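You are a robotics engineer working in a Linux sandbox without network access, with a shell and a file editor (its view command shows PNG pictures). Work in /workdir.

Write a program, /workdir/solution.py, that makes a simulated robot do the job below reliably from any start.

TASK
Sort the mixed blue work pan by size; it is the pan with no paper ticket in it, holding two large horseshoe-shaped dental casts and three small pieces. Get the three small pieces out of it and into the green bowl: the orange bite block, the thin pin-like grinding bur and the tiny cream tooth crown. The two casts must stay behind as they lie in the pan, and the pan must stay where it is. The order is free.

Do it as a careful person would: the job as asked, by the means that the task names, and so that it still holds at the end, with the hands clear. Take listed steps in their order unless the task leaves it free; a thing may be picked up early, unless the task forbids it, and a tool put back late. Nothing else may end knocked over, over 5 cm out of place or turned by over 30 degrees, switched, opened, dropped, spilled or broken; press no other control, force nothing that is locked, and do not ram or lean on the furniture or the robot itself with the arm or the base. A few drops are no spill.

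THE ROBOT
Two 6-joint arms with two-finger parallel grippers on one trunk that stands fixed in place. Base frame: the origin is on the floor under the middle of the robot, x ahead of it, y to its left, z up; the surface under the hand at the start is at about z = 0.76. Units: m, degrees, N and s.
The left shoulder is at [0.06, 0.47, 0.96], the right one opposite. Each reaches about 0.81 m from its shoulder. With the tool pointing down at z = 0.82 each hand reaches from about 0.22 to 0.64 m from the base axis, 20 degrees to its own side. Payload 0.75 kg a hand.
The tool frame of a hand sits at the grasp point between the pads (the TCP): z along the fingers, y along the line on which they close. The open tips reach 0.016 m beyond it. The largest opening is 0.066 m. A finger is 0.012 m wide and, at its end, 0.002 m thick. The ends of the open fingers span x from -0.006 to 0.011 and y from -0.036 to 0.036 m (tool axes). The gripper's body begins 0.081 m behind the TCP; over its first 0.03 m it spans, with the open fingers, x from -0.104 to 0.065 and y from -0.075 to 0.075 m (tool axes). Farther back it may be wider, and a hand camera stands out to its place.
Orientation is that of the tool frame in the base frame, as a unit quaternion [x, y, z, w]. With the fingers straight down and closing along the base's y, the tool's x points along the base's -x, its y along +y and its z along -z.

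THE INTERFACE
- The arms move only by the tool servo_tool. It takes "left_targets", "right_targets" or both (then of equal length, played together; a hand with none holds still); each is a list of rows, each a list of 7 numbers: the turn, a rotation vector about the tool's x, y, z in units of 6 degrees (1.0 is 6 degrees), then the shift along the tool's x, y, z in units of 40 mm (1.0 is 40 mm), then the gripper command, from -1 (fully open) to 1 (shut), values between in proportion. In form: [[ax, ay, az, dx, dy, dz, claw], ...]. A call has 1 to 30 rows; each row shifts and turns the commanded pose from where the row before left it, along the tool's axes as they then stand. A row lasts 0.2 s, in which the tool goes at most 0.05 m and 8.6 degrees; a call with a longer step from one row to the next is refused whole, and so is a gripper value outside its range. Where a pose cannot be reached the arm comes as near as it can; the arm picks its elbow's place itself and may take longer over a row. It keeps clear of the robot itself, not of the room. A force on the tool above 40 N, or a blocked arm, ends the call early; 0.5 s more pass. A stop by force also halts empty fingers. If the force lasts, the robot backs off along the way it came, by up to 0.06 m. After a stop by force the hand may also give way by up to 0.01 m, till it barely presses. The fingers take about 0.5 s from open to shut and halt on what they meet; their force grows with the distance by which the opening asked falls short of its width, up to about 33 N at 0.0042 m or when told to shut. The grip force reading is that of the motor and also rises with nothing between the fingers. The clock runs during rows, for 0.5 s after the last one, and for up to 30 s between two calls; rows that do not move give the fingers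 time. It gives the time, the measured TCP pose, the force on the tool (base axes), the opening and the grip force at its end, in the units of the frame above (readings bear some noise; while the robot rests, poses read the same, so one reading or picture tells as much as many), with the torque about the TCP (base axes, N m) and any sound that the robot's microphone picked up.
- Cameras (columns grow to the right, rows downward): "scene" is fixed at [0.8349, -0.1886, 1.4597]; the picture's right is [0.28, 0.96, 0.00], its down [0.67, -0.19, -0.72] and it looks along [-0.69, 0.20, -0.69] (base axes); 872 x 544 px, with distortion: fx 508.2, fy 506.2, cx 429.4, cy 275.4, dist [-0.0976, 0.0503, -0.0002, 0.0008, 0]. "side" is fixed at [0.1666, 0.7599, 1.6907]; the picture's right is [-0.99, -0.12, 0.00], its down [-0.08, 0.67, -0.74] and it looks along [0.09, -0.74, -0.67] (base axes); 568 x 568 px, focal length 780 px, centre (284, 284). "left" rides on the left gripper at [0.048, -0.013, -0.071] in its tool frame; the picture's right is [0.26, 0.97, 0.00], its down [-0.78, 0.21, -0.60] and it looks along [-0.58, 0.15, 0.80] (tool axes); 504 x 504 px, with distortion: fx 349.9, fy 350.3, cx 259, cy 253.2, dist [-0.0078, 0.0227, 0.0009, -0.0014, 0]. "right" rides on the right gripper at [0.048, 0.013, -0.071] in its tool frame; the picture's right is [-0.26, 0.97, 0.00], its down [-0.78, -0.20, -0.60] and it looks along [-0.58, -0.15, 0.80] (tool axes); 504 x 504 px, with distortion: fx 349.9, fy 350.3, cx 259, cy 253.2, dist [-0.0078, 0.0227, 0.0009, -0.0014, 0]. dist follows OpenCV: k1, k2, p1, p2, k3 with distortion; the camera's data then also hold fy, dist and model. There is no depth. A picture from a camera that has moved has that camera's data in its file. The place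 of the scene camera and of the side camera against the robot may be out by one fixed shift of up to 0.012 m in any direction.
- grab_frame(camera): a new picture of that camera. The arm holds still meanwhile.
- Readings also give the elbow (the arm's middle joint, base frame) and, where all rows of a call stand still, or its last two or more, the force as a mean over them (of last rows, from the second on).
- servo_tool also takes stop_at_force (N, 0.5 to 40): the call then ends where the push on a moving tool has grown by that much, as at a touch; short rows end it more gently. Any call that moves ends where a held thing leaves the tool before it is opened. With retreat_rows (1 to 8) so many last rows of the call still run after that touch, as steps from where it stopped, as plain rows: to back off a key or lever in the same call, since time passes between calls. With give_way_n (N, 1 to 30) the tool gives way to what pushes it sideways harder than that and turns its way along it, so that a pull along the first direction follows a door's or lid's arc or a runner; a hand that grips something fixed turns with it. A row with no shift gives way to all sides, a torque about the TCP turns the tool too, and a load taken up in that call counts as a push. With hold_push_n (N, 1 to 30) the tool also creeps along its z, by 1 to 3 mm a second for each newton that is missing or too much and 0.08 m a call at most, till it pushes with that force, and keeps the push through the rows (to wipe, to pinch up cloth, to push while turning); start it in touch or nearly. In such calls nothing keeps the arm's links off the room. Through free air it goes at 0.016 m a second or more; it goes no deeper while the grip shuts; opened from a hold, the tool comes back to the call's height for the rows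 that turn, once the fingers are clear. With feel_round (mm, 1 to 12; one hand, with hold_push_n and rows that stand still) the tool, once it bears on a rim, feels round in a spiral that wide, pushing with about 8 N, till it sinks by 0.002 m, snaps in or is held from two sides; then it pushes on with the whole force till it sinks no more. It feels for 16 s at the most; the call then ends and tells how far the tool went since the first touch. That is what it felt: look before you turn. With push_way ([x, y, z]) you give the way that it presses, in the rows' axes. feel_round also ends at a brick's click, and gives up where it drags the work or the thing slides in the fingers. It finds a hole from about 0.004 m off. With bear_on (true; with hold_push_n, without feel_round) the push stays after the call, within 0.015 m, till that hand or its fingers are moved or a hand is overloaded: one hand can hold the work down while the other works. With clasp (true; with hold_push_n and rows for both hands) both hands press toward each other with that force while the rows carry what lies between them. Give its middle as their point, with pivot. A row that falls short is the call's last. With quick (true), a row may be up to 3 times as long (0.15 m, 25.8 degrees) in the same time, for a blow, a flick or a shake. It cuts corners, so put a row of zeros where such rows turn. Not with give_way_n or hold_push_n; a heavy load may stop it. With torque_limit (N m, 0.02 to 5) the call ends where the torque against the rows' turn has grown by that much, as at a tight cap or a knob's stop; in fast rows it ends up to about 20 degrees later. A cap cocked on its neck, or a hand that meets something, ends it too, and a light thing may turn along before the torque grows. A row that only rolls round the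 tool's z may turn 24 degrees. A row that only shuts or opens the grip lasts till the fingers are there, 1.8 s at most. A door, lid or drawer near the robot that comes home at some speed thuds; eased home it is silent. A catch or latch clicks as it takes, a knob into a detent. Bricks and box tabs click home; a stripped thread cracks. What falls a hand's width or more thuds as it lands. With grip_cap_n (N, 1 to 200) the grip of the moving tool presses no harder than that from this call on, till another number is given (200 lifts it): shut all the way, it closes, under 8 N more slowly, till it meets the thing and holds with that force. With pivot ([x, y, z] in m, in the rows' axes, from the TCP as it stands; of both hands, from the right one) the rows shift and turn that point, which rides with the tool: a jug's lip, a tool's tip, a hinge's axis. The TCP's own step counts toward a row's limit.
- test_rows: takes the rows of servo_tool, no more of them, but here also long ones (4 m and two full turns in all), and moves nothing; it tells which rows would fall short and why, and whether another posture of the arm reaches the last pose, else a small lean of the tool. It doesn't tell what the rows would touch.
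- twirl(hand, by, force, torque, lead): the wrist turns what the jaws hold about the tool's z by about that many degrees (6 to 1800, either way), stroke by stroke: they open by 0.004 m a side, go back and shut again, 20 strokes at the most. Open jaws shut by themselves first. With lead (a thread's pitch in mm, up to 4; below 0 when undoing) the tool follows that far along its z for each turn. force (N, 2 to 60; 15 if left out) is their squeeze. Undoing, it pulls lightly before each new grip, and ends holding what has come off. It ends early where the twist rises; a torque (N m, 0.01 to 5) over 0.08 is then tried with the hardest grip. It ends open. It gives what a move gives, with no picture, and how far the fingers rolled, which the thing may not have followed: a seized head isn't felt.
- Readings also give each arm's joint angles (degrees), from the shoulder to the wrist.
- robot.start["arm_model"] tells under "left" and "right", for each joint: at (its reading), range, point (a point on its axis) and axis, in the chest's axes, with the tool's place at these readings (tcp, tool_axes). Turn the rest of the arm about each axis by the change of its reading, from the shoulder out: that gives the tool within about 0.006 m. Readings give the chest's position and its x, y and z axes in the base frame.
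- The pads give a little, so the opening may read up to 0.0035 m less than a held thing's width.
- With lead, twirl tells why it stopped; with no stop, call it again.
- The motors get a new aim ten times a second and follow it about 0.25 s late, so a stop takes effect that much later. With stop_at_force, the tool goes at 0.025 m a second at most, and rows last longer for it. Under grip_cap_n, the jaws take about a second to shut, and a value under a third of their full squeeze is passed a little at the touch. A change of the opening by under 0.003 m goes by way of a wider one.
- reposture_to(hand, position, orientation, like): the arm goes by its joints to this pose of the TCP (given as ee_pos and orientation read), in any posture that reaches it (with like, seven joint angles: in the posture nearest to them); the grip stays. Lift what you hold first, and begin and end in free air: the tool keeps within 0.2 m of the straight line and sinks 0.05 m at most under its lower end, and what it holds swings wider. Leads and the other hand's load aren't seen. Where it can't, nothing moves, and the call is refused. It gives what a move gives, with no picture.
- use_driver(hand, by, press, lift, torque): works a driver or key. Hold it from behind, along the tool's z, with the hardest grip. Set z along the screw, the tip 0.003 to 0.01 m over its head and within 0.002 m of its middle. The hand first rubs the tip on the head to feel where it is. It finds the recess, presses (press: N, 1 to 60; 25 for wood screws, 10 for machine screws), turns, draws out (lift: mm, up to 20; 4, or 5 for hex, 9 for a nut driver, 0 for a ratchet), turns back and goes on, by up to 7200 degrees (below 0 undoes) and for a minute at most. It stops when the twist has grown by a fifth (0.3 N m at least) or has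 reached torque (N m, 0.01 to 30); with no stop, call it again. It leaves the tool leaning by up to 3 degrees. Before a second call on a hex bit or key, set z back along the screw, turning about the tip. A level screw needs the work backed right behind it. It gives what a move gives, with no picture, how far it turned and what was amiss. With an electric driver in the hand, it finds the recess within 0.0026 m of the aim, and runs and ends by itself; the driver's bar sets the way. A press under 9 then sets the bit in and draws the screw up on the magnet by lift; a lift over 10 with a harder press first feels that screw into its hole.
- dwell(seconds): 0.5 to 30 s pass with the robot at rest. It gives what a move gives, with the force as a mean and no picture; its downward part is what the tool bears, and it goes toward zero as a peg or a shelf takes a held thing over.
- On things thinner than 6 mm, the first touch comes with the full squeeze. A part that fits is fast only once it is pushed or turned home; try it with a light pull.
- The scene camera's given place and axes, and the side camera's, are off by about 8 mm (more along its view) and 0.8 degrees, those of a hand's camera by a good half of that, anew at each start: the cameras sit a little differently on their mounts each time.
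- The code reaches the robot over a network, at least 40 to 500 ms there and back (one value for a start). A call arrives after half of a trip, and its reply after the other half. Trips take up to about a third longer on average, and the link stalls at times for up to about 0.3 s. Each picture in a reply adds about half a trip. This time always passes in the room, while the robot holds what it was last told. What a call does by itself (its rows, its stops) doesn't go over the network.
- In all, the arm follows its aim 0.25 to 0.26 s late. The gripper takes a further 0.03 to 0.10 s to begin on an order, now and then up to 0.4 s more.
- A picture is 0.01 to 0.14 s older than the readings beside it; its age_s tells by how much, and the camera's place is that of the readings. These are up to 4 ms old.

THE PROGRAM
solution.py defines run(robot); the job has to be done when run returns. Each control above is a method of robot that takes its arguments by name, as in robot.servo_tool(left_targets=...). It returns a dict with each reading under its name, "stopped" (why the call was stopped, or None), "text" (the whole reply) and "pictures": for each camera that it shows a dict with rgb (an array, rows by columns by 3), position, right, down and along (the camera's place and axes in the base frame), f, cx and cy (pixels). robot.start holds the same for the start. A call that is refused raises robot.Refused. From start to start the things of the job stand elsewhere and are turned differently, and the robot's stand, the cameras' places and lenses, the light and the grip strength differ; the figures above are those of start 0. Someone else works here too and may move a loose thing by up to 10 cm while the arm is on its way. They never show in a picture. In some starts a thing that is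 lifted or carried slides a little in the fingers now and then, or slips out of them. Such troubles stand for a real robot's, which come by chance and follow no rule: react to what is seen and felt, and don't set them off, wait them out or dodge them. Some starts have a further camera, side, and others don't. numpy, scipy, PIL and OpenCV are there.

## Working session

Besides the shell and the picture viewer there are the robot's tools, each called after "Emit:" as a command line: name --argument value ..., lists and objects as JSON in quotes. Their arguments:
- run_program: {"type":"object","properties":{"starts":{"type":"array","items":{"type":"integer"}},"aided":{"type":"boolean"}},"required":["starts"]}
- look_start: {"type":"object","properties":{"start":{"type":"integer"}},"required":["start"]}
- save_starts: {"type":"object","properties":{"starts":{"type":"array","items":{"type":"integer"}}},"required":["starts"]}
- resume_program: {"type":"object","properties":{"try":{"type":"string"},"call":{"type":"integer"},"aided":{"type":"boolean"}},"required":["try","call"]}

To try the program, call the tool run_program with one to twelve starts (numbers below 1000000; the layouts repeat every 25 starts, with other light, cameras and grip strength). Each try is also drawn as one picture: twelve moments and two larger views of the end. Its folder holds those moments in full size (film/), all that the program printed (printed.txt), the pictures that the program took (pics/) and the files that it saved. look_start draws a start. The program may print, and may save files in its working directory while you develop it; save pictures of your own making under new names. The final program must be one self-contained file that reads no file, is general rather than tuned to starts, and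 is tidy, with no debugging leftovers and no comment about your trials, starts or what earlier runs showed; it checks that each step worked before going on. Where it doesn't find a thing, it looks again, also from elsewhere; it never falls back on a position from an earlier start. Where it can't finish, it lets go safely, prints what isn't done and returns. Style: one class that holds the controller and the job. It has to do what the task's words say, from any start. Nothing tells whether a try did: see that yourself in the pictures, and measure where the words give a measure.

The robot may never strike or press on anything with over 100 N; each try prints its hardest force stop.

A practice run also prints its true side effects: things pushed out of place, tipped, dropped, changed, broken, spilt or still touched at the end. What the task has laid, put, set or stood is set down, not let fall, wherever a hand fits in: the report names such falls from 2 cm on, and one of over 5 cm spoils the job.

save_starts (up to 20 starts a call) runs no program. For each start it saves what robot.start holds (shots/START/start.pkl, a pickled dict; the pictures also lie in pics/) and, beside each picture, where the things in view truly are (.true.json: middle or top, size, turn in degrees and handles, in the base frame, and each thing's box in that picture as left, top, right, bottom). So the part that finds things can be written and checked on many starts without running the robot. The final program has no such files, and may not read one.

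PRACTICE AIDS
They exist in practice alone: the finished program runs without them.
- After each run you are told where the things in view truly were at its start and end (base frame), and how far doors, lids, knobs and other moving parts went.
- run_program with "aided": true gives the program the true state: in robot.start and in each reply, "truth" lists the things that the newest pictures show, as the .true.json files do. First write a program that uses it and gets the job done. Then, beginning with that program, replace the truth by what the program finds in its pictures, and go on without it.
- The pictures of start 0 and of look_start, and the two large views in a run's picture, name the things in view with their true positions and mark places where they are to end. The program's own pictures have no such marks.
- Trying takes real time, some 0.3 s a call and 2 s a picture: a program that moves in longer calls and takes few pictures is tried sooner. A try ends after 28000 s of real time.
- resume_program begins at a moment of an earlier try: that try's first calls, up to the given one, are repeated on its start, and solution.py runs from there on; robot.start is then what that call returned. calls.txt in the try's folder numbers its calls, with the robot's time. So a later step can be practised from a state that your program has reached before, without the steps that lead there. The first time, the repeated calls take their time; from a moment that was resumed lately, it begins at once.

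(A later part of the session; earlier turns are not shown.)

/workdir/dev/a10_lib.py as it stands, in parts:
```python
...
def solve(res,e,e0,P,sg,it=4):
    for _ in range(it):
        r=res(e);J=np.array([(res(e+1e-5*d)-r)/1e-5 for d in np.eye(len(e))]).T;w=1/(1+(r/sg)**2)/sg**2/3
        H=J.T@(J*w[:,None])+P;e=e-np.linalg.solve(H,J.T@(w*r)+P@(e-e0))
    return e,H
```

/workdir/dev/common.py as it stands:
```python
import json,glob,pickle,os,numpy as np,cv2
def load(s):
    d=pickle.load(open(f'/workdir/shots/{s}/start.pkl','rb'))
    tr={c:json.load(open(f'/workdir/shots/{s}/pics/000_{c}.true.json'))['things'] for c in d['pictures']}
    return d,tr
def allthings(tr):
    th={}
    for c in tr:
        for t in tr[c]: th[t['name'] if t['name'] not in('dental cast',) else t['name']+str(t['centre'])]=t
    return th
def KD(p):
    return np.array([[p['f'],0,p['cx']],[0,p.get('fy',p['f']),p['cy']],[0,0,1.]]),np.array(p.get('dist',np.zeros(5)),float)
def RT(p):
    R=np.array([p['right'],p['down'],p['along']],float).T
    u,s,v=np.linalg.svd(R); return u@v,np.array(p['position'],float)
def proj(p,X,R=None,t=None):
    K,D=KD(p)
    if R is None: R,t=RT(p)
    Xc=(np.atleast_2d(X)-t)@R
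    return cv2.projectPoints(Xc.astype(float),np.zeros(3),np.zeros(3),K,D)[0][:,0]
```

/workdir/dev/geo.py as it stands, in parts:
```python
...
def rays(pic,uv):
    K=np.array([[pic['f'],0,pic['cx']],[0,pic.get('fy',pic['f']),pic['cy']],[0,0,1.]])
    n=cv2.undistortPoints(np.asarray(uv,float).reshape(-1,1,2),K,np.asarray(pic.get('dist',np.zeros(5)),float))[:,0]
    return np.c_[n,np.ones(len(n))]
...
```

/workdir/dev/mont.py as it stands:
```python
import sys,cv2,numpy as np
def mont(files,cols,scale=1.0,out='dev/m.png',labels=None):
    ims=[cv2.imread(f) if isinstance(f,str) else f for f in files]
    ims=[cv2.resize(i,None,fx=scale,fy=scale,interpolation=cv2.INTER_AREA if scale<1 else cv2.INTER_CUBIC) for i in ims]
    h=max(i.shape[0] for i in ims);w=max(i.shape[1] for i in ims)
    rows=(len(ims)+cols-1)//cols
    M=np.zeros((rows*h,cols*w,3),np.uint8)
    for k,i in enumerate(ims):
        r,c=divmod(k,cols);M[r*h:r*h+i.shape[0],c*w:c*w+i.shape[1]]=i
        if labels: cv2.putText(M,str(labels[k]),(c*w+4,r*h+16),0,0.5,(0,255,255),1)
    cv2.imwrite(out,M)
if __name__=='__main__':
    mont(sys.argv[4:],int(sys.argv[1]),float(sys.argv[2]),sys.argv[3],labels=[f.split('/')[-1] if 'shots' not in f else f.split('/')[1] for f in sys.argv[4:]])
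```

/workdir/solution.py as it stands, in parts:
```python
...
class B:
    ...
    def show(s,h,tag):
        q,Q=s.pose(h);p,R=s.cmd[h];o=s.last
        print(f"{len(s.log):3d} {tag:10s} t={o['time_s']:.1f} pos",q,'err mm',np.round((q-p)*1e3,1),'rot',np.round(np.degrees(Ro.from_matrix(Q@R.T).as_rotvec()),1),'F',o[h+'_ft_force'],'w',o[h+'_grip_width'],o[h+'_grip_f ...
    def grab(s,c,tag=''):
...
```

```bash
cd /workdir; mkdir -p src; cat > src/p0_head.py <<'E'
"""Moves the bite block, the bur and the crown out of the blue work pan into the green bowl."""
from itertools import product
from types import SimpleNamespace

import cv2
import numpy as np
from scipy.spatial.transform import Rotation

HANDS = ("left", "right")
FIXED_CAMERAS = ("scene", "side")
TABLE = 0.76

# The pan in its own frame: origin on the table under its middle, y along it, the low end at -y.
PAN_RIM, PAN_OUT, PAN_IN = 0.0815, 0.0775, 0.0746
PAN_LIP, PAN_SLOPE, PAN_FLOOR_END, PAN_END = -0.1695, -0.0935, 0.160, 0.1645
PAN_FLOOR, PAN_LIP_HEIGHT, PAN_HEIGHT = 0.003, 0.032, 0.075
CAST_HEIGHT = 0.031

# The bowl: its inner radius at some heights over the table, and its rim.
BOWL_HEIGHTS, BOWL_RADII = (0.007, 0.02, 0.045, 0.085), (0.026, 0.038, 0.051, 0.060)
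BOWL_FLOOR, BOWL_HEIGHT, BOWL_RIM = 0.007, 0.085, 0.0635

# The gripper in the tool frame: the point between its tips, and the outline of a shut finger.
TIP = np.array([0.004, 0.0, 0.0152])
FINGER = np.array([(0.0188, 0.0238, -0.035), (0.0088, 0.0018, 0.0152), (0.0088, 0.0, 0.0152),
                   (-0.001, 0.0, 0.0152), (-0.0208, 0.0053, -0.04)])
FULL_OPENING = 0.066

# width and height of a piece as it lies, the opening and force to take it with, the height of the
# tips over the floor, and how many degrees the fingers may be turned and rolled against it.
PIECES = {
    "bite block": SimpleNamespace(width=0.026, height=0.012, opening=0.046, force=15, tips=0.003,
                                  skew=5, roll=7),
    "bur": SimpleNamespace(width=0.0024, height=0.003, opening=0.016, force=200, tips=0.0,
                           skew=18, roll=3),
    "crown": SimpleNamespace(width=0.010, height=0.010, opening=0.025, force=12, tips=0.002,
                             skew=None, roll=7),
}

# Heights of the tips over the table. The hands stay low, as a lamp hangs over the bench.
PARK_HEIGHT, ENTRY_HEIGHT, CARRY_HEIGHT, HOVER_HEIGHT = 0.19, 0.14, 0.105, 0.045

# Near full stretch the joints' friction reads as a large force, so the wrist stays this far in.
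EASY_STRETCH, MOST_STRETCH = 0.90, 0.955

# Per joint: half of the band within which friction holds it still, and the band's middle.
DEAD_BAND = np.radians([0.22, 1.25, 0.52, 0.2, 0.4, 0.25])
SAG = np.radians([0.0, -0.75, 0.0, 0.0, -0.1, 0.0])

# The estimated state: pan, bowl, the error of each camera's mount and of each arm's joint readings.
STATE = {"pan": np.arange(0, 3), "bowl": np.arange(3, 5), "scene": np.arange(5, 11),
         "side": np.arange(11, 17), "left": np.arange(17, 23), "right": np.arange(23, 29),
         "left arm": np.arange(29, 35), "right arm": np.arange(35, 41)}
PAN_SPREAD, BOWL_SPREAD = np.array([0.012, 0.012, 0.05]), np.array([0.012, 0.012])
JOINT_SPREAD = np.radians([2.0, 1.0, 1.5, 4.0, 2.5, 2.0])
SPREAD = np.r_[PAN_SPREAD, BOWL_SPREAD, ([0.01] * 3 + [0.008] * 3) * 2,
               ([0.006] * 3 + [0.0035] * 3) * 2, JOINT_SPREAD, JOINT_SPREAD]

DOWN = np.diag([-1.0, 1.0, -1.0, 1.0])
CELL = 0.0005

inv = np.linalg.inv
norm = np.linalg.norm


def frame(turn=(0, 0, 0), shift=(0, 0, 0)):
    """The 4 x 4 transform with this rotation vector and shift."""
    result = np.eye(4)
    result[:3, :3] = cv2.Rodrigues(np.array(turn, float))[0]
    result[:3, 3] = shift
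    return result


def placed(pose, position):
    """The pose with its orientation kept, at another position."""
    result = pose.copy()
    result[:3, 3] = position
    return result


def turn_of(pose):
    return Rotation.from_matrix(pose[:3, :3]).as_rotvec()


def apply(pose, points):
    return np.asarray(points, float) @ pose[:3, :3].T + pose[:3, 3]


def unit(vectors):
    return vectors / (norm(vectors, axis=-1, keepdims=True) + 1e-12)


def disc(radius):
    return cv2.getStructuringElement(cv2.MORPH_ELLIPSE, (2 * radius + 1,) * 2)


def sample(image, pixels, outside=np.nan):
    """The image at a two-dimensional array of pixel positions."""
    return cv2.remap(image, pixels.astype(np.float32), None, cv2.INTER_LINEAR,
                     borderMode=cv2.BORDER_CONSTANT, borderValue=(outside,) * 3)


def project(picture, camera, points):
    """Pixels of the points, for a camera whose pose is given in the points' frame."""
    local = (points - camera[:3, 3]) @ camera[:3, :3]
    depth = np.maximum(local[..., 2], 1e-3)
    x, y = local[..., 0] / depth, local[..., 1] / depth
    k1, k2, p1, p2, k3 = picture.get("dist", np.zeros(5))
    r = np.minimum(x * x + y * y, 2.0)
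    k = 1 + r * (k1 + r * (k2 + r * k3))
    u = x * k + 2 * p1 * x * y + p2 * (r + 2 * x * x)
    v = y * k + 2 * p2 * x * y + p1 * (r + 2 * y * y)
    return np.stack([picture["f"] * u + picture["cx"],
                     picture.get("fy", picture["f"]) * v + picture["cy"]], -1)


def step_table(image, pixels, normals, reach, width):
    """How much the image falls along each normal, at every offset from -reach to reach."""
    offsets = np.arange(-reach - width, reach + width + 1)
    profile = sample(image, pixels[:, None] + offsets[None, :, None] * normals[:, None])
    n = 2 * reach + 1
    table = sum(profile[:, i:i + n] - profile[:, width + 1 + i:width + 1 + i + n]
                for i in range(width)) / width
    return np.nan_to_num(table if table.ndim == 2 else norm(table, axis=2))


def strongest_step(image, pixels, normals, reach, width):
    """Offset and size of the strongest step along each normal, near ones preferred."""
    table = step_table(image, pixels, normals, reach, width)
    best = (table * (1 - 0.3 * np.linspace(-1, 1, 2 * reach + 1) ** 2)).argmax(1)
    best = np.clip(best, 1, 2 * reach - 1)
    before, at, after = (table[np.arange(len(best)), best + i] for i in (-1, 0, 1))
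    fraction = 0.5 * (before - after) / np.minimum(before - 2 * at + after, -1e-6)
    return best - reach + np.clip(fraction, -1, 1), at


def line_points(lines, spacing):
    """Evenly spaced points on the lines, and the direction of the line at each."""
    points, directions = [], []
    for a, b in np.array(lines, float):
        n = max(2, int(norm(b - a) / spacing))
        points.append(a + np.outer((np.arange(n) + 0.5) / n, b - a))
        directions.append(np.tile(unit(b - a), (n, 1)))
    return np.vstack(points), np.vstack(directions)


def pan_wall_height(y):
    return np.interp(y, [PAN_LIP, PAN_SLOPE], [PAN_LIP_HEIGHT, PAN_HEIGHT])


def pan_hit(origin, rays, half_width):
    """How many of its own lengths each ray goes before it meets the pan, in the pan's frame."""
    nearest = np.full(len(rays), np.inf)
    walls = ((0, half_width), (0, -half_width), (1, PAN_END), (1, PAN_LIP + 0.002), (2, PAN_FLOOR))
    for axis, level in walls:
        length = (level - origin[axis]) / np.where(rays[:, axis] == 0, 1e-9, rays[:, axis])
        x, y, z = (origin + length[:, None] * rays).T
        hit = ((length > 0) & (abs(x) < half_width + 1e-6) & (y > PAN_LIP) & (y < PAN_END + 1e-6)
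               & (z > 0) & (z < pan_wall_height(y)))
        nearest = np.where(hit, np.minimum(nearest, length), nearest)
    return nearest


class PanSorter:
    """Finds the pan and the bowl, keeps the arms calibrated on them and moves the pieces."""

    def __init__(self, robot):
        self.robot = robot
        self.reading = robot.start
        self.random = np.random.default_rng(0)
        self.state = np.zeros(len(SPREAD))
        self.covariance = np.diag(SPREAD ** 2)
        self.arms = {hand: self.make_arm(hand) for hand in HANDS}
        self.working_hand = None
        self.spots = {}
        self.casts = None
        self.delivered = []

E
cat > src/p1_kin.py <<'E'
    # ---- Kinematics ----

    def make_arm(self, hand):
        model = self.robot.start["arm_model"][hand]
        used = [0, 1, 3, 4, 5, 6]
        chest = np.eye(4)
        chest[:3, :3] = np.transpose(self.robot.start["chest axes"])
        chest[:3, 3] = self.robot.start["chest position"]
        tool = frame(Rotation.from_matrix(np.transpose(model["tool_axes"])).as_rotvec(), model["tcp"])
        points = apply(chest, np.array(model["point"])[used])
        shoulder, elbow, wrist = points[[1, 2, 4]]
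        return SimpleNamespace(
            used=used, home=np.radians(model["at"])[used], points=points, tool=chest @ tool,
            axes=unit(np.array(model["axis"])[used] @ chest[:3, :3].T),
            shoulder=shoulder, length=norm(elbow - shoulder) + norm(wrist - elbow),
            wrist=apply(inv(chest @ tool), wrist) - TIP,
            mount=inv(self.read_pose(hand)) @ self.given_pose(self.robot.start["pictures"][hand]),
            band=DEAD_BAND.copy(), slack=-SAG, way=np.zeros(6), opening=FULL_OPENING, empty=None)

    def read_pose(self, hand):
        turn = Rotation.from_quat(self.reading[hand + "_orientation"]).as_rotvec()
        return frame(turn, self.reading[hand + "_ee_pos"])

    def read_joints(self, hand):
        return np.radians(self.reading[hand + "_joint angles"])[self.arms[hand].used]

    def forward(self, hand, joints):
        """The tool's pose at these joint angles, and its Jacobian (shift, then turn)."""
        arm = self.arms[hand]
        pose, points, axes = np.eye(4), [], []
        for point, axis, angle in zip(arm.points, arm.axes, joints - arm.home):
            points.append(apply(pose, point))
            axes.append(pose[:3, :3] @ axis)
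            turn = frame(axis * angle)
            pose = pose @ placed(turn, point - turn[:3, :3] @ point)
        pose = pose @ arm.tool
        return pose, np.hstack([np.cross(axes, pose[:3, 3] - points), axes]).T

    def inverse(self, hand, target, joints):
        """The joint angles near the given ones that put the tool at the target."""
        for _ in range(30):
            pose, jacobian = self.forward(hand, joints)
            error = np.r_[target[:3, 3] - pose[:3, 3], turn_of(target @ inv(pose))]
            if norm(error) < 1e-6:
                break
            step = np.linalg.solve(jacobian.T @ jacobian + 1e-7 * np.eye(6), jacobian.T @ error)
            joints = joints + step * min(1, 0.3 / abs(step).max())
        return joints

    def true_pose(self, hand, joints, read_pose, state):
        """Where the tool is, given its readings and the estimated errors of the joints."""
        true = self.forward(hand, joints + state[STATE[hand + " arm"]])[0]
        return true @ inv(self.forward(hand, joints)[0]) @ read_pose

    def tips(self, hand):
        """The pose of the point between the fingertips."""
        tool = self.true_pose(hand, self.read_joints(hand), self.read_pose(hand), self.state)
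        return tool @ frame(shift=TIP)

    def stretch(self, hand, tips):
        """How far the arm is stretched at a pose of the tips (or at several); 1 is straight."""
        arm = self.arms[hand]
        wrist = tips[..., :3, :3] @ arm.wrist + tips[..., :3, 3]
        return norm(wrist - arm.shoulder, axis=-1) / arm.length

    def leaned(self, hand, tips, stretch):
        """The pose, leaned towards the shoulder as little as keeps the arm within that stretch."""
        axis = unit(np.cross([0, 0, 1], self.arms[hand].shoulder - tips[:3, 3]))
        for angle in np.radians(np.arange(0, 35, 0.25)):
            pose = placed(frame(axis * angle) @ tips, tips[:3, 3])
            if self.stretch(hand, pose) <= stretch:
                break
        return pose

E
cat > src/p2_est.py <<'E'
    # ---- Where the pan, the bowl, the cameras and the hands truly are ----

    @staticmethod
    def given_pose(picture):
        axes = np.transpose([picture["right"], picture["down"], picture["along"]])
        return frame(Rotation.from_matrix(axes).as_rotvec(), picture["position"])

    @staticmethod
    def frame_of(thing, state):
        place = state[STATE[thing]]
        return frame((0, 0, place[2] if thing == "pan" else 0), (place[0], place[1], TABLE))

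    def make_view(self, camera, picture):
        """A picture with its colour maps and, for a hand's camera, the arm's readings."""
        rgb = cv2.GaussianBlur(picture["rgb"].astype(np.float32), (0, 0), 0.7)
        red, green, blue = cv2.split(rgb)
        view = SimpleNamespace(
            camera=camera, picture=picture, rgb=rgb, value=rgb.max(2),
            blue=np.clip((0.9 * blue - np.maximum(red, green)) / (blue + 40) / 0.25, 0, 1),
            green=np.clip((green - np.maximum(red, blue)) / (green + 30) / 0.15, 0, 1),
            blueness=np.maximum(blue - (red + green) / 2, 0) * (green < blue + 5),
            greenness=np.maximum(green - np.maximum(red, blue), 0))
        if camera in HANDS:
            view.joints, view.tool = self.read_joints(camera), self.read_pose(camera)
            view.opening = self.reading[camera + "_grip_width"]
        return view

    def grab(self, camera):
        return self.make_view(camera, self.robot.grab_frame(camera=camera)["pictures"][camera])

    def camera_pose(self, view, thing=None, state=None):
        """The view's camera in the frame of "pan", "bowl" or "tool", else in the base frame."""
        state = self.state if state is None else state
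        error = state[STATE[view.camera]]
        pose = self.arms[view.camera].mount if view.camera in HANDS else self.given_pose(view.picture)
        pose = placed(frame(error[:3]) @ pose, pose[:3, 3] + error[3:])
        if view.camera in HANDS and thing != "tool":
            pose = self.true_pose(view.camera, view.joints, view.tool, state) @ pose
        return inv(self.frame_of(thing, state)) @ pose if thing in STATE else pose

    def unhidden(self, view, margin=4):
        """A map of the picture: 1 where no finger is in the way."""
        mask = np.ones(view.value.shape, np.float32)
        if view.camera in HANDS:
            camera = self.camera_pose(view, "tool")
            outline = np.vstack([(0.021, 0.06, -0.036), (0.021, 0.02, -0.036), FINGER[1:],
                                 (-0.03, 0.008, -0.066), (-0.03, 0.06, -0.066), (0.0, 0.07, -0.05)])
            for side in (-1, 1):
                local = apply(inv(camera), (outline + (0, view.opening / 2, 0)) * (1, side, 1))
                pixels = local[:, :2] / np.maximum(local[:, 2:], 0.004) * view.picture["f"]
                pixels += view.picture["cx"], view.picture["cy"]
                cv2.fillPoly(mask, [pixels.round().astype(np.int32)], 0)
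        return cv2.erode(mask, disc(margin))

    def edge_set(self, view, thing, state, points, along, outward, free, images):
        """Those of the edge points that lie in the picture, with their pixels and normals."""
        camera = self.camera_pose(view, thing, state)
        pixels = project(view.picture, camera, points)
        tangents = unit(project(view.picture, camera, points + 1e-3 * along) - pixels)
        normals = tangents[:, ::-1] * (-1, 1)
        away = project(view.picture, camera, points + 1e-3 * outward) - pixels
        normals *= np.sign((away * normals).sum(1, keepdims=True))
        keep = (points - camera[:3, 3]) @ camera[:3, 2] > 0.025
        if len(points):
            keep &= sample(free, pixels[None], 0)[0] > 0.99
        return SimpleNamespace(thing=thing, points=points[keep], pixels=pixels[keep],
                               normals=normals[keep], images=images)

    def pan_edges(self, view, state, free):
        """The pan's outline against its surroundings, and the creases round its floor."""
        eye = self.camera_pose(view, "pan", state)[:3, 3]
        free = free * (cv2.dilate(cv2.erode(view.green, disc(2)), disc(7)) < 0.5)
        spacing = 0.006 if view.camera in HANDS else 0.008
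        top, low, floor = PAN_HEIGHT, PAN_LIP_HEIGHT, PAN_FLOOR
        outline = [((-PAN_RIM, PAN_END, top), (PAN_RIM, PAN_END, top)),
                   ((-PAN_RIM, PAN_LIP, low), (PAN_RIM, PAN_LIP, low))]
        creases = [((-PAN_IN, PAN_FLOOR_END, floor), (PAN_IN, PAN_FLOOR_END, floor))]
        for s in (-1, 1):
            outline += [((s * PAN_RIM, PAN_SLOPE, top), (s * PAN_RIM, PAN_END, top)),
                        ((s * PAN_OUT, PAN_SLOPE, top), (s * PAN_OUT, -PAN_END, low))]
            creases += [((s * PAN_IN, -PAN_FLOOR_END, floor), (s * PAN_IN, PAN_FLOOR_END, floor))]
            if view.camera not in HANDS:
                outline += [((s * PAN_OUT, -PAN_END, 0), (s * PAN_OUT, PAN_END, 0)),
                            ((-PAN_OUT, s * PAN_END, 0), (PAN_OUT, s * PAN_END, 0))]

        points, along = line_points(outline, spacing)
        across = unit(np.cross(points - eye, along))
        ahead, behind = (np.isfinite(pan_hit(eye, points - eye + s * 0.005 * across, PAN_OUT + 0.0015))
                         for s in (1, -1))
        seen = ahead != behind
        outward = np.where(ahead[:, None], -across, across)
        edges = [self.edge_set(view, "pan", state, points[seen], along[seen], outward[seen], free,
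                               [(view.blue, 0.35), (view.blueness, 12)])]
        points, along = line_points(creases, spacing)
        seen = pan_hit(eye, points - eye - (0, 0, 0.004), PAN_IN + 0.0005) > 0.9
        return edges + [self.edge_set(view, "pan", state, points[seen], along[seen],
                                      np.cross(points - eye, along)[seen], free, [(view.rgb, 8)])]

    def bowl_edges(self, view, state, free):
        """The part of the bowl's rim that stands out against its surroundings."""
        eye = self.camera_pose(view, "bowl", state)[:3, 3]
        angles = np.linspace(0, 2 * np.pi, 60, endpoint=False)
        radial = np.c_[np.cos(angles), np.sin(angles), 0 * angles]
        points = BOWL_RIM * radial + (0, 0, BOWL_HEIGHT)
        seen = ((eye - points) * (radial - (0, 0, 0.15))).sum(1) < 0
        return [self.edge_set(view, "bowl", state, points[seen], np.cross([0, 0, 1], radial[seen]),
                              radial[seen], free, [(view.green, 0.45), (view.greenness, 6)])]

    def finger_edges(self, view, state):
        """The outline of the dark fingers near their tips."""
        a, b, c, d, e = FINGER + (0, view.opening / 2, 0)
        lines = [(b + 0.04 * (a - b), b + 0.6 * (a - b)), (c + 0.1 * (d - c), c + 0.9 * (d - c)),
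                 (d + 0.05 * (e - d), d + 0.55 * (e - d))]
        points, along = line_points(lines, 0.0022)
        both = [np.vstack([x, x * (1, -1, 1)]) for x in (points, along, points - (a + c + e) / 3)]
        return [self.edge_set(view, "tool", state, *both, np.ones_like(view.value),
                              [(-np.log(view.value + 25), 0.3), (-view.value, 12)])]

    def linearise(self, view, edges, state, index):
        """How far each edge point lies outside its pixel, and how that changes with the state."""
        def offsets(x):
            return np.concatenate([
                ((project(view.picture, self.camera_pose(view, e.thing, x), e.points) - e.pixels)
                 * e.normals).sum(1) for e in edges])

        at = offsets(state)
        jacobian = np.zeros((len(at), len(state)))
        for i in index:
            jacobian[:, i] = (offsets(state + 1e-6 * np.eye(len(state))[i]) - at) / 1e-6
        return at, jacobian

    def rough_fit(self, view, edges, index):
        """The likely state that best lays the outlines on the picture, by a random search."""
        edges = [e for e in edges if len(e.images) == 2 and len(e.points)]
        state = self.state.copy()
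        if not edges:
            return state
        root = np.linalg.cholesky(self.covariance[np.ix_(index, index)])
        effect = self.linearise(view, edges, state, index)[1][:, index] @ root
        spread = np.percentile(norm(effect, axis=1), 80)
        if spread < 2.5:
            return state
        reach = int(min(4 * spread, 90))
        mean, shape = np.zeros(len(index)), np.eye(len(index))
        for share in (0.6, 0.5, 0.4, 0.3, 0.2, 0.15):
            width = int(np.clip(share * spread, 3, 16))
            table = np.vstack([step_table(e.images[0][0], e.pixels, e.normals, reach, width)
                               for e in edges]).clip(0, 1)
            tries = self.random.multivariate_normal(mean, shape, 2500)
            columns = np.clip((tries @ effect.T).round().astype(int) + reach, 0, 2 * reach)
            score = table[np.arange(len(table)), columns].sum(1) - 0.5 * (tries ** 2).sum(1)
            best = tries[np.argsort(-score)[:100]]
            mean, shape = best.mean(0), 1.3 * np.cov(best.T)
        state[index] += root @ mean
        return state

    @staticmethod
    def match(edges, reach):
        """Move the edge points' pixels onto the edges in the picture; drop those that find none."""
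        found = np.ones(len(edges.points), bool)
        for (image, least), (span, width) in zip(edges.images, ((reach, 3), (3, 2))):
            offset, size = strongest_step(image, edges.pixels, edges.normals, span, width)
            edges.pixels = edges.pixels + offset[:, None] * edges.normals
            found &= size > least
        edges.points, edges.pixels = edges.points[found], edges.pixels[found]
        edges.normals = edges.normals[found]

    def fit(self, view, things):
        """A Kalman update on the outlines of these things: state, covariance and, for each thing,
        how many of its outline's points fit and how many were in view."""
        free = self.unhidden(view)
        makers = {"pan": lambda x: self.pan_edges(view, x, free),
                  "bowl": lambda x: self.bowl_edges(view, x, free),
                  "tool": lambda x: self.finger_edges(view, x)}
        parts = [view.camera, *things] + ([] if "tool" in things else [view.camera + " arm"])
        index = np.concatenate([STATE[part] for part in parts if part in STATE])
        state = self.rough_fit(view, [e for t in things for e in makers[t](self.state)], index)
        prior = information = inv(self.covariance)
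        for reach in (12, 7, 4, 4):
            edges = [e for t in things for e in makers[t](state)
                     if len(e.points) and (reach < 7 or len(e.images) == 2)]
            expected = [len(e.points) for e in edges]
            support = {thing: (0, 0) for thing in things}
            if not edges:
                return self.state, self.covariance, support
            for e in edges:
                self.match(e, reach)
            offsets, jacobian = self.linearise(view, edges, state, index)
            noise, origin = max(0.8, reach / 4), state
            for _ in range(5):
                left = offsets + jacobian @ (state - origin)
                weighted = jacobian.T / (4 * (noise ** 2 + left ** 2))
                information = prior + weighted @ jacobian
                state = state - np.linalg.solve(information, weighted @ left + prior @ (state - self.state))
        fits = np.split(abs(left) < 2, np.cumsum([len(e.points) for e in edges]))
        for e, fit, count in zip(edges, fits, expected):
            if len(e.images) == 2:
                support[e.thing] = (fit.sum(), count)
        return state, inv(information), support

    def loosen(self, part, spread):
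        """Allow for a change of this much in a part of the state."""
        self.covariance[STATE[part], STATE[part]] += np.square(spread)

    def reset(self, part, value, spread):
        self.state, self.covariance = self.state.copy(), self.covariance.copy()
        self.state[STATE[part]] = value
        self.covariance[STATE[part]] = self.covariance[:, STATE[part]] = 0
        self.loosen(part, spread)

    def evidence(self, views, colour, heights, grid):
        """Seen from above: positive where the views show the colour at both heights."""
        total = np.zeros(grid.shape[:2], np.float32)
        for view in views:
            camera, free = self.camera_pose(view), self.unhidden(view)
            image = np.where(free > 0, colour(view), np.nan).astype(np.float32)
            layers = [sample(image, project(view.picture, camera, grid + (0, 0, z))) for z in heights]
            total += np.nan_to_num(np.minimum(*layers) - 0.35)
        return total

    def locate(self, thing, views):
        """Search the whole bench for the pan or the bowl; True if an outline fits."""
        cell = 0.005
        x, y = np.meshgrid(np.arange(0.05, 0.75, cell), np.arange(-0.75, 0.75, cell))
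        grid = np.dstack([x, y, 0 * x + TABLE])
        u, v = np.mgrid[-40:41, -40:41][::-1] * cell
        guesses = []
        if thing == "bowl":
            seen = self.evidence(views, lambda w: w.green, (BOWL_HEIGHT, 0.65 * BOWL_HEIGHT), grid)
            shapes = {(): np.hypot(u, v) - BOWL_RADII[2] - 0.005}
        else:
            seen = self.evidence(views, lambda w: w.blue, (PAN_FLOOR, PAN_LIP_HEIGHT), grid)
            seen += 4 * self.evidence(views, self.orange, (0.008, 0.012), grid).clip(0) * (
                cv2.blur(seen, (15, 15)) > 0)
            shapes = {(a,): np.maximum(abs(u * np.cos(a) + v * np.sin(a)) - PAN_OUT,
                                       abs(v * np.cos(a) - u * np.sin(a)) - PAN_END)
                      for a in np.radians(np.arange(-90, 90, 4))}
        for yaw, distance in shapes.items():
            kernel = (distance < 0) - 1.0 * ((distance > 0.005) & (distance < 0.03))
            score = cv2.filter2D(seen, -1, kernel, borderType=cv2.BORDER_CONSTANT)
            best = np.unravel_index(score.argmax(), score.shape)
            guesses.append((score[best], np.r_[grid[best][:2], yaw]))
        guess = max(guesses, key=lambda g: g[0])[1]

        before, results = (self.state, self.covariance), []
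        for start in [guess] if thing == "bowl" else [guess, guess + (0, 0, np.pi)]:
            self.state, self.covariance = before
            self.reset(thing, start, BOWL_SPREAD if thing == "bowl" else PAN_SPREAD)
            total = 0
            for view in views:
                state, covariance, support = self.fit(view, [thing])
                fitting, expected = support[thing]
                if fitting >= max(10, 0.3 * expected):
                    self.state, self.covariance, total = state, covariance, total + fitting
            results.append((total, self.state, self.covariance))
        total, self.state, self.covariance = max(results, key=lambda r: r[0])
        if total < (12 if thing == "bowl" else 35):
            self.state, self.covariance = before
            return False
        return True

    @staticmethod
    def orange(view):
        red, green, blue = cv2.split(view.rgb)
        return np.clip((red - blue) / (red + 20) / 0.25 - 0.4, 0, 1) * (red > green)

E
cat > dev/mk.sh <<'E'
#!/bin/bash
# mk.sh [hookfile]: builds dev/core.py (final form) and solution.py (with dev hooks if given)
cd /workdir; cat src/p?_*.py > dev/core.py
if [ -n "$1" ]; then cat dev/core.py "$@" > solution.py; fi
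E
chmod +x dev/mk.sh; dev/mk.sh
cat > dev/t_locate.py <<'E'
import sys,time; sys.path.insert(0,'dev')
from common import load,allthings
from core import *
bad=0;E=[]
for s in map(int,sys.argv[2:]) if len(sys.argv)>2 else range(40):
    d,tr=load(s);th=allthings(tr);P=th['blue work pan'];Bw=th['green mixing bowl']
    j=PanSorter(SimpleNamespace(start=d));V=[j.make_view(c,d['pictures'][c]) for c in sys.argv[1].split(',')]
    t=time.time();a=j.locate('pan',V);b=j.locate('bowl',V)
    e=np.r_[(j.state[:2]-P['centre'][:2])*1e3,(np.degrees(j.state[2])-P['yaw']+180)%360-180,(j.state[3:5]-Bw['centre'][:2])*1e3];E.append(e)
    if not(a and b) or abs(e[[0,1,3,4]]).max()>22 or abs(e[2])>2.5: print(s,a,b,e.round(1),round(time.time()-t,1))
print('median abs',np.median(np.abs(E),0).round(1),time.time()-t)
E
python dev/t_locate.py scene,side & python dev/t_locate.py scene > /tmp/o2; wait; echo; cat /tmp/o2
```

```text
0 True True [-22.    8.2  -0.8 -22.   11.5] 3.2
1 True True [-40.8  38.5  -1.1  -4.2   8.6] 2.9
2 False True [-385.   329.    45.     5.1   -6.8] 2.7
3 False True [-455.    60.     0.   -15.1    6.1] 2.5
4 False True [-405.    10.     0.    -9.3    7.4] 3.5
5 True True [-5.2 22.5 -0.4 -6.5 24.4] 2.4
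7 False True [-385.   329.    45.    -4.8   10.5] 2.5
8 False True [-455.    60.     0.   -14.2    8.9] 2.4
9 False True [-405.    10.     0.   -18.3    9. ] 2.6
10 True True [-18.4  20.1  -0.7 -21.   23.1] 3.9
11 False True [-405.   -40.     0.    -5.9  -10.8] 1.9
12 False True [-385.   329.    45.    -0.     2.3] 2.6
13 False True [-455.    60.     0.    -7.5   -0.7] 2.2
14 True True [-21.   30.8  -0.  -23.9  29.5] 2.7
16 True True [-37.6  37.6  -0.8 -45.   39. ] 2.1
17 False True [-405.    10.     0.   -17.6   13.2] 2.0
18 False True [-455.    10.     0.    -5.6    5.5] 2.8
19 True True [-20.2  17.5  -0.  -23.2  17.2] 2.6
20 False True [-455.    10.     0.   -21.6   12.6] 2.8
21 False True [-455.    10.     0.   -16.6    5.5] 3.4
22 False True [-455.    10.     0.    -7.     7.5] 2.4
24 True True [-29.3  28.4  -0.5 -31.8  32.7] 3.1
25 False True [-4.55e+02  6.00e+01  0.00e+00 -4.00e-01  6.40e+00] 3.8
26 False True [-405.   -40.     0.   -10.5    5.1] 2.6
27 False True [-385.   329.    45.   -10.6    3.4] 1.9
28 False True [-455.   60.    0.  -12.   -6.] 1.4
30 True True [-15.5  21.8  -0.6 -19.1  25.1] 1.5
31 False True [-405.   -40.     0.   -11.7    7.2] 2.5
33 False True [-455.    60.     0.   -14.     8.3] 3.3
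34 False True [-405.    10.     0.   -10.1   11.9] 3.5
35 True True [-18.8  26.4   0.1 -22.7  28.6] 1.8
36 True True [-17.4  68.5  -0.1 -22.7   2.4] 1.4
37 True True [  1.9  35.8 179.8  -4.9  37.6] 1.5
38 False True [-455.   60.    0.   -8.    7.] 2.3
39 True True [-38.1  26.5  -0.7 -44.9  27.9] 2.7
median abs [3.85e+02 2.75e+01 1.00e-01 1.10e+01 7.90e+00] 2.722522258758545

0 False True [-455.    60.     0.   -14.7   -3.2] 3.1
3 True True [-4.5 26.8 -0.3 -4.1 29.3] 1.5
4 True True [-33.1  32.7  -0.  -39.1  37.3] 1.7
5 True True [ -7.7  31.2  -0.6 -10.1  34.9] 1.3
6 False True [-405.   -40.     0.    -4.6    1. ] 1.8
7 False True [-385.   329.    45.   -12.1   12.2] 2.6
8 False True [-455.    60.     0.     8.2  -12.9] 1.6
9 True True [-41.   28.9  -0.  -45.   33.2] 2.4
10 True True [-27.7  10.2  -0.8 -30.5  13.9] 1.1
11 True True [-31.2  -2.2  -0.4 -33.6  -3.2] 1.4
12 False True [-385.   329.    45.    -8.4  -11.4] 1.5
13 True True [-27.3  10.2  -1.1 -29.3  16.5] 1.4
14 True True [-55.7  62.   -3.  -69.3  65.6] 1.8
15 True True [-23.1   4.1   0.3 -26.9   5.2] 1.9
16 True True [-42.9  46.5  -1.1 -53.7  46.2] 2.2
17 True True [-31.4  11.5  -0.9 -34.4  15.8] 1.1
18 True True [-74.4  29.8  -3.7 -88.4  30.9] 1.3
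19 True True [-38.3   4.6   0.5 -43.    3.6] 1.3
20 False True [-455.    10.     0.   -34.2   14.8] 1.4
21 False True [-455.    10.     0.   -28.7    2.3] 1.8
22 True True [-23.2  26.8  -0.4 -25.9  30.4] 2.0
24 True True [-24.  -16.4   0.4 -28.4 -18.4] 1.2
25 True True [-21.   42.3  -2.  -23.2  50.8] 1.3
26 True True [-40.8  -5.2  -0.7 -42.3  -5.4] 1.1
27 True True [82.2 12.5  2.7 64.3 16.1] 1.3
28 True True [-45.   36.1 179.9 -52.8  17.8] 1.7
30 True True [-37.1  27.6  -1.8 -44.4  29.4] 1.7
31 True True [-28.6  20.1  -0.5 -31.3  24.3] 2.6
32 True True [41.7  2.  -0.9 37.4  4.3] 2.4
33 True True [-61.5  46.6  -2.2 -73.5  49.5] 1.8
34 True True [-36.   12.1  -0.1 -42.   13.3] 2.1
35 True True [-25.7  35.6   0.  -29.4  38.4] 2.9
36 False True [-405.   -40.     0.    -2.9    0.6] 1.8
37 True True [-34.3  33.1 179.4 -56.1  39.2] 2.6
38 False True [-455.    60.     0.   -17.3   -5.8] 2.5
39 True True [-47.   39.8  -0.8 -54.5  41. ] 2.0
median abs [37.7 27.2  0.6 29.9 15.3] 1.9514095783233643
```

```bash
cd /workdir; cat > dev/t_dbg.py <<'E'
import sys,time; sys.path.insert(0,'dev')
from common import load,allthings
from core import *
from mont import mont
np.set_printoptions(precision=3,suppress=True,linewidth=200)
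ims=[]
for s in map(int,sys.argv[1:]):
    d,tr=load(s);th=allthings(tr);P=th['blue work pan']
    j=PanSorter(SimpleNamespace(start=d));v=j.make_view('scene',d['pictures']['scene'])
    f=j.fit
    def fit(view,things):
        r=f(view,things);print(s,'from',j.state[:3],'to',r[0][:3],r[0][5:11],r[2],'true',P['centre'][:2])
        im=view.picture['rgb'][:,:,::-1].copy()
        for x,c in((j.state,(0,0,255)),(r[0],(0,255,255))):
            for u in j.pan_edges(view,x,j.unhidden(view))[0].pixels: cv2.circle(im,tuple(int(a+.5) for a in u),1,c,-1)
        ims.append(im);return r
    j.fit=fit;j.locate('pan',[v]);ims.append(cv2.cvtColor((v.blue*255).astype(np.uint8),cv2.COLOR_GRAY2BGR))
mont(ims,3,.65,'dev/m1.png')
E
python dev/t_dbg.py 0 4 18
```

```text
0 from [ 0.385 -0.02  -0.244] to [ 0.386 -0.041 -0.224] [ 0.009 -0.005 -0.007 -0.001  0.009 -0.004] {'pan': (np.int64(14), 106)} true [0.455, -0.06]
0 from [ 0.385 -0.02   2.897] to [ 0.387 -0.032  2.966] [ 0.005 -0.001 -0.006 -0.001  0.005 -0.   ] {'pan': (np.int64(14), 106)} true [0.455, -0.06]
4 from [ 0.33   0.05  -0.175] to [ 0.377  0.022 -0.   ] [ 0.003  0.009 -0.015 -0.021  0.013 -0.01 ] {'pan': (np.int64(102), 137)} true [0.405, -0.01]
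4 from [0.33  0.05  2.967] to [0.343 0.04  3.017] [ 0.007  0.02  -0.005 -0.006  0.004  0.006] {'pan': (np.int64(22), 131)} true [0.405, -0.01]
18 from [ 0.36   0.035 -0.175] to [ 0.384  0.02  -0.065] [ 0.012  0.018 -0.011 -0.011  0.007  0.004] {'pan': (np.int64(52), 124)} true [0.455, -0.01]
18 from [0.36  0.035 2.967] to [0.391 0.021 3.1  ] [ 0.004  0.016 -0.011 -0.014  0.006  0.004] {'pan': (np.int64(47), 127)} true [0.455, -0.01]
```

View /workdir/dev/m1.png

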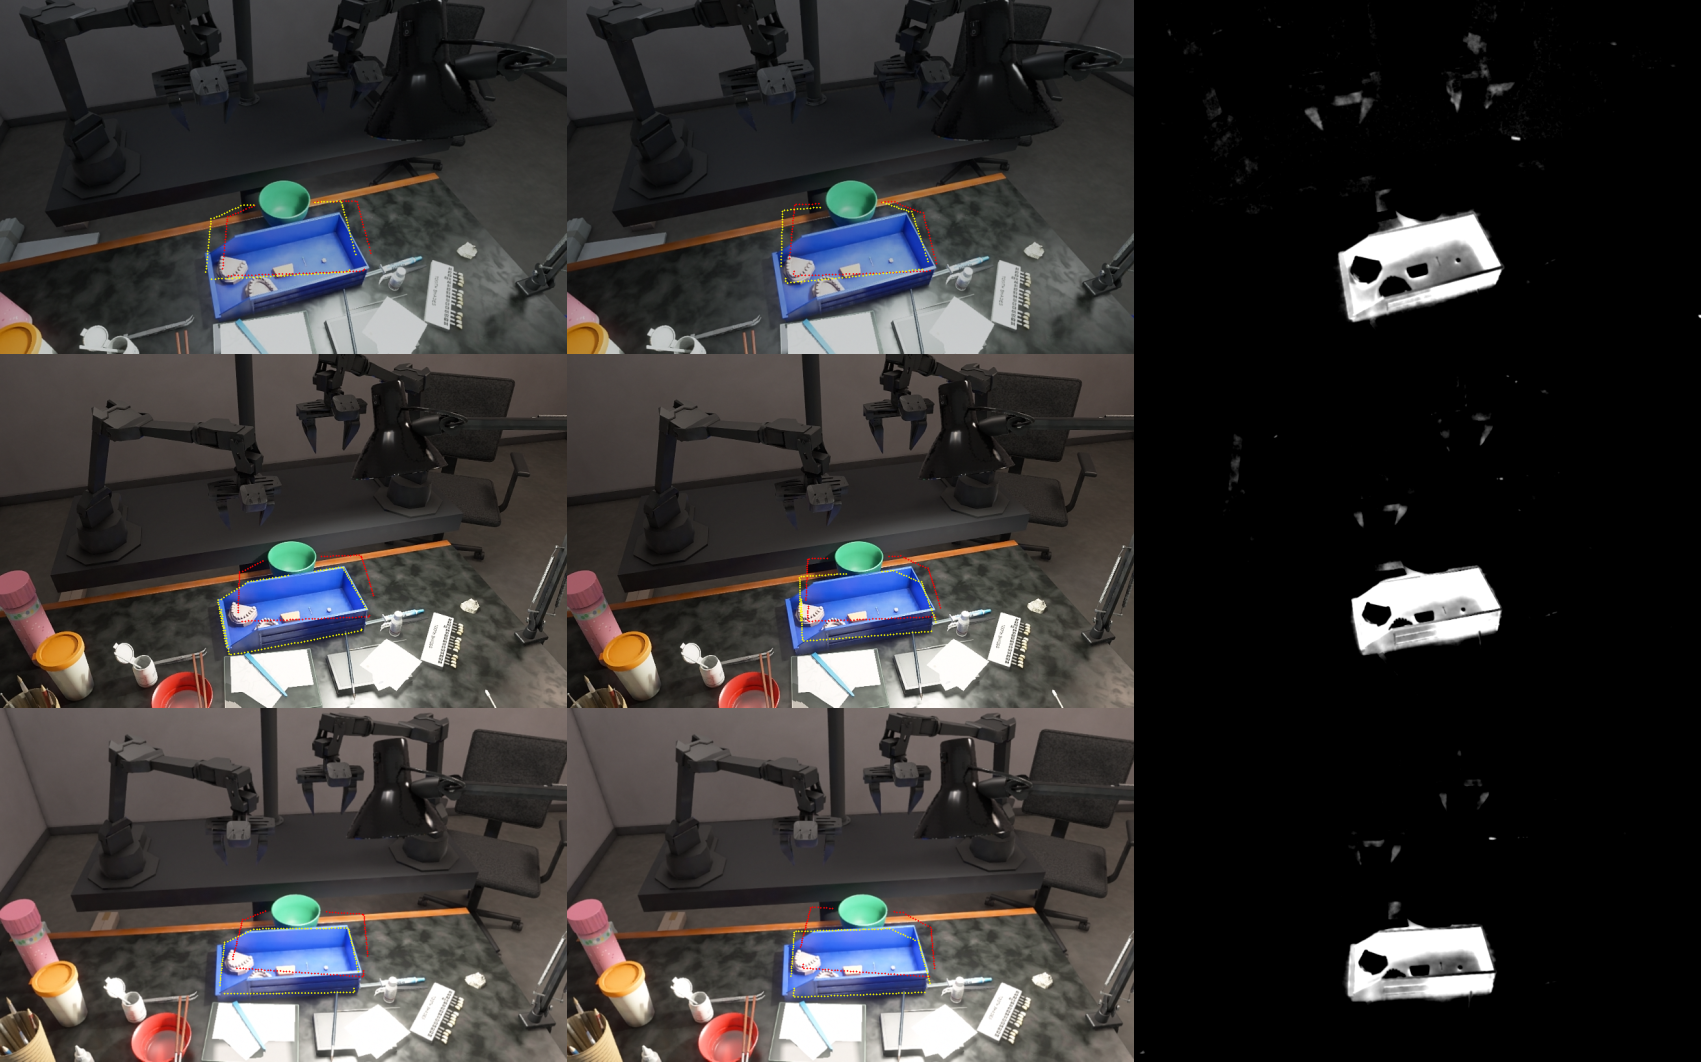

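```bash
cd /workdir; cat > dev/ed.py <<'E'
def sub(f,a,b,n=1):
    s=open(f).read(); assert s.count(a)>=1,('missing',a[:60]); assert n!=1 or s.count(a)==1,('multi',a[:60]); open(f,'w').write(s.replace(a,b))
def cut(f,a,b,new):
    """replace from marker a up to (not including) marker b (None = end)"""
    s=open(f).read(); i=s.index(a); j=len(s) if b is None else s.index(b,i+1); open(f,'w').write(s[:i]+new+s[j:])
E
python - <<'E'
import sys; sys.path.insert(0,'dev')
from ed import *
f='src/p2_est.py'
cut(f,'    def evidence(','        before, results','''    def from_above(self, views, colour, height, grid):
        """The bench at one height: positive where the views show the colour, negative where not."""
        total = np.zeros(grid.shape[:2], np.float32)
        for view in views:
            image = np.where(self.unhidden(view) > 0, colour(view), np.nan).astype(np.float32)
            pixels = project(view.picture, self.camera_pose(view), grid + (0, 0, TABLE + height))
            total += np.nan_to_num(sample(image, pixels) - 0.35)
        return total

    def guess(self, thing, views):
        """Roughly where the bowl stands, or the blue pan that holds something orange."""
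        cell = 0.005
        x, y = np.meshgrid(np.arange(0.05, 0.75, cell), np.arange(-0.75, 0.75, cell))
        grid = np.dstack([x, y, 0 * x])
        v, u = np.mgrid[-42:43, -42:43] * cell
        heights = (0.3 * BOWL_HEIGHT, BOWL_HEIGHT) if thing == "bowl" else (0.0, PAN_HEIGHT)
        colour = (lambda w: filled(w.green)) if thing == "bowl" else (lambda w: filled(w.blue))
        low, high = (self.from_above(views, colour, z, grid) for z in heights)
        both = np.minimum(low, high).clip(0)
        if thing == "pan":
            orange = self.from_above(views, lambda w: self.orange(w) * filled(w.blue), 0.012, grid)
            low += 10 * orange.clip(0)

        guesses = []
        for yaw in [0] if thing == "bowl" else np.radians(np.arange(0, 360, 4)):
            if thing == "bowl":
                foot, top = np.hypot(u, v) - BOWL_RADII[1], np.hypot(u, v) - BOWL_RIM
            else:
                across, along = u * np.cos(yaw) + v * np.sin(yaw), v * np.cos(yaw) - u * np.sin(yaw)
                foot = np.maximum(abs(across) - PAN_OUT, abs(along) - PAN_END)
                top = np.maximum(foot, PAN_SLOPE - along)
            outside = np.minimum(foot, top)
            score = sum(cv2.filter2D(image, -1, 1.0 * kernel, borderType=cv2.BORDER_CONSTANT)
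                        for image, kernel in ((low, foot < 0), (high, top < 0),
                                              (-both, (outside > 0) & (outside < 0.03))))
            best = np.unravel_index(score.argmax(), score.shape)
            guesses.append((score[best], np.r_[grid[best][:2], yaw][:len(STATE[thing])]))
        return max(guesses, key=lambda g: g[0])[1]

    def locate(self, thing, views):
        """Search the whole bench for the pan or the bowl; True if its outline fits somewhere."""
        guess = self.guess(thing, views)
''')
sub('src/p0_head.py','def project(','''def filled(colour_map):
    """The regions of a colour map, with their holes filled."""
    mask = (colour_map > 0.4).astype(np.uint8)
    contours = cv2.findContours(mask, cv2.RETR_EXTERNAL, cv2.CHAIN_APPROX_SIMPLE)[0]
    return cv2.drawContours(mask, contours, -1, 1, cv2.FILLED)


def project(''')
E
dev/mk.sh; export OMP_NUM_THREADS=1; python dev/t_locate.py scene,side & python dev/t_locate.py scene > /tmp/o2; wait; echo; cat /tmp/o2
```

```text
4 True True [-3.5 30.6  0.3 -5.1 33.4] 4.2
13 True True [ -9.4  71.  178.8 -13.4  -0.2] 3.5
20 True True [-17.9  41.8  -0.4 -22.5  44.8] 3.4
21 True True [ -10.7   75.  -180.   -15.3   -4.9] 3.3
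34 True True [ -7.7  25.5   0.1 -11.4  27.6] 2.6
36 True True [-18.2   1.9   2.9 -16.3   5.9] 2.7
39 True True [-22.9   4.6  -0.1 -27.8   4.9] 2.5
median abs [7.  5.5 0.3 7.7 5.3] 2.4576120376586914

5 True True [ -7.9  31.2  -0.5 -10.3  34.6] 2.7
6 False True [-405.   -40.     0.    -1.7    1. ] 2.4
9 True True [-23.3   1.3   0.4 -26.5   4. ] 3.5
10 False True [-455.    10.     0.   -15.5   15.5] 3.3
13 True True [-20.4 -13.3  -0.1 -22.6  -9.5] 2.6
15 False True [-455.    10.     0.    -6.8    4.7] 2.7
16 True True [-19.    8.    0.2 -23.5   9.1] 2.4
17 True True [ -30.8   11.9 -178.1  -33.1   11.6] 3.2
18 False True [-455.    10.     0.   -42.     0.5] 2.5
23 False True [-455.    10.     0.     5.     4.2] 3.3
24 False True [-455.    10.     0.    -2.4  -23.1] 2.5
31 True True [-26.2  -0.9   3.6 -25.8   2.8] 2.9
32 False True [-385.   329.    45.    10.2    4.8] 2.2
36 False True [-4.05e+02 -4.00e+01  0.00e+00  1.00e-01  4.00e-01] 2.0
39 True True [-29.9  13.   -0.4 -35.4  12.7] 2.1
median abs [12.1  9.4  0.4 11.8  7. ] 2.1389575004577637
```

```bash
cd /workdir; export OMP_NUM_THREADS=1; python dev/t_dbg.py 5 6 17 18
```

```text
5 from [0.42  0.06  3.072] to [0.447 0.044 3.139] [ 0.006  0.01   0.001 -0.012  0.007 -0.004] {'pan': (np.int64(69), 116)} true [0.455, -0.01]
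5 from [0.42  0.06  6.213] to [0.447 0.021 6.275] [ 0.004  0.014 -0.003 -0.012  0.017 -0.01 ] {'pan': (np.int64(98), 120)} true [0.455, -0.01]
6 from [0.36 0.01 3.63] to [0.37  0.012 3.605] [-0.     0.005  0.001 -0.004 -0.001 -0.001] {'pan': (np.int64(12), 103)} true [0.405, 0.04]
6 from [0.36  0.01  6.772] to [0.367 0.011 6.753] [-0.     0.006  0.001 -0.003 -0.001  0.004] {'pan': (np.int64(12), 102)} true [0.405, 0.04]
17 from [0.37  0.005 3.351] to [0.375 0.003 3.174] [ 0.002  0.009  0.006 -0.002  0.001  0.002] {'pan': (np.int64(60), 115)} true [0.405, -0.01]
17 from [0.37  0.005 6.493] to [0.375 0.001 6.328] [ 0.005  0.008  0.006 -0.002  0.002  0.001] {'pan': (np.int64(54), 114)} true [0.405, -0.01]
18 from [ 0.405 -0.02   3.491] to [ 0.404 -0.017  3.447] [-0.     0.008  0.003  0.    -0.001  0.002] {'pan': (np.int64(22), 110)} true [0.455, -0.01]
18 from [ 0.405 -0.02   6.632] to [ 0.401 -0.018  6.562] [ 0.     0.007  0.003  0.002 -0.001  0.003] {'pan': (np.int64(30), 127)} true [0.455, -0.01]
```

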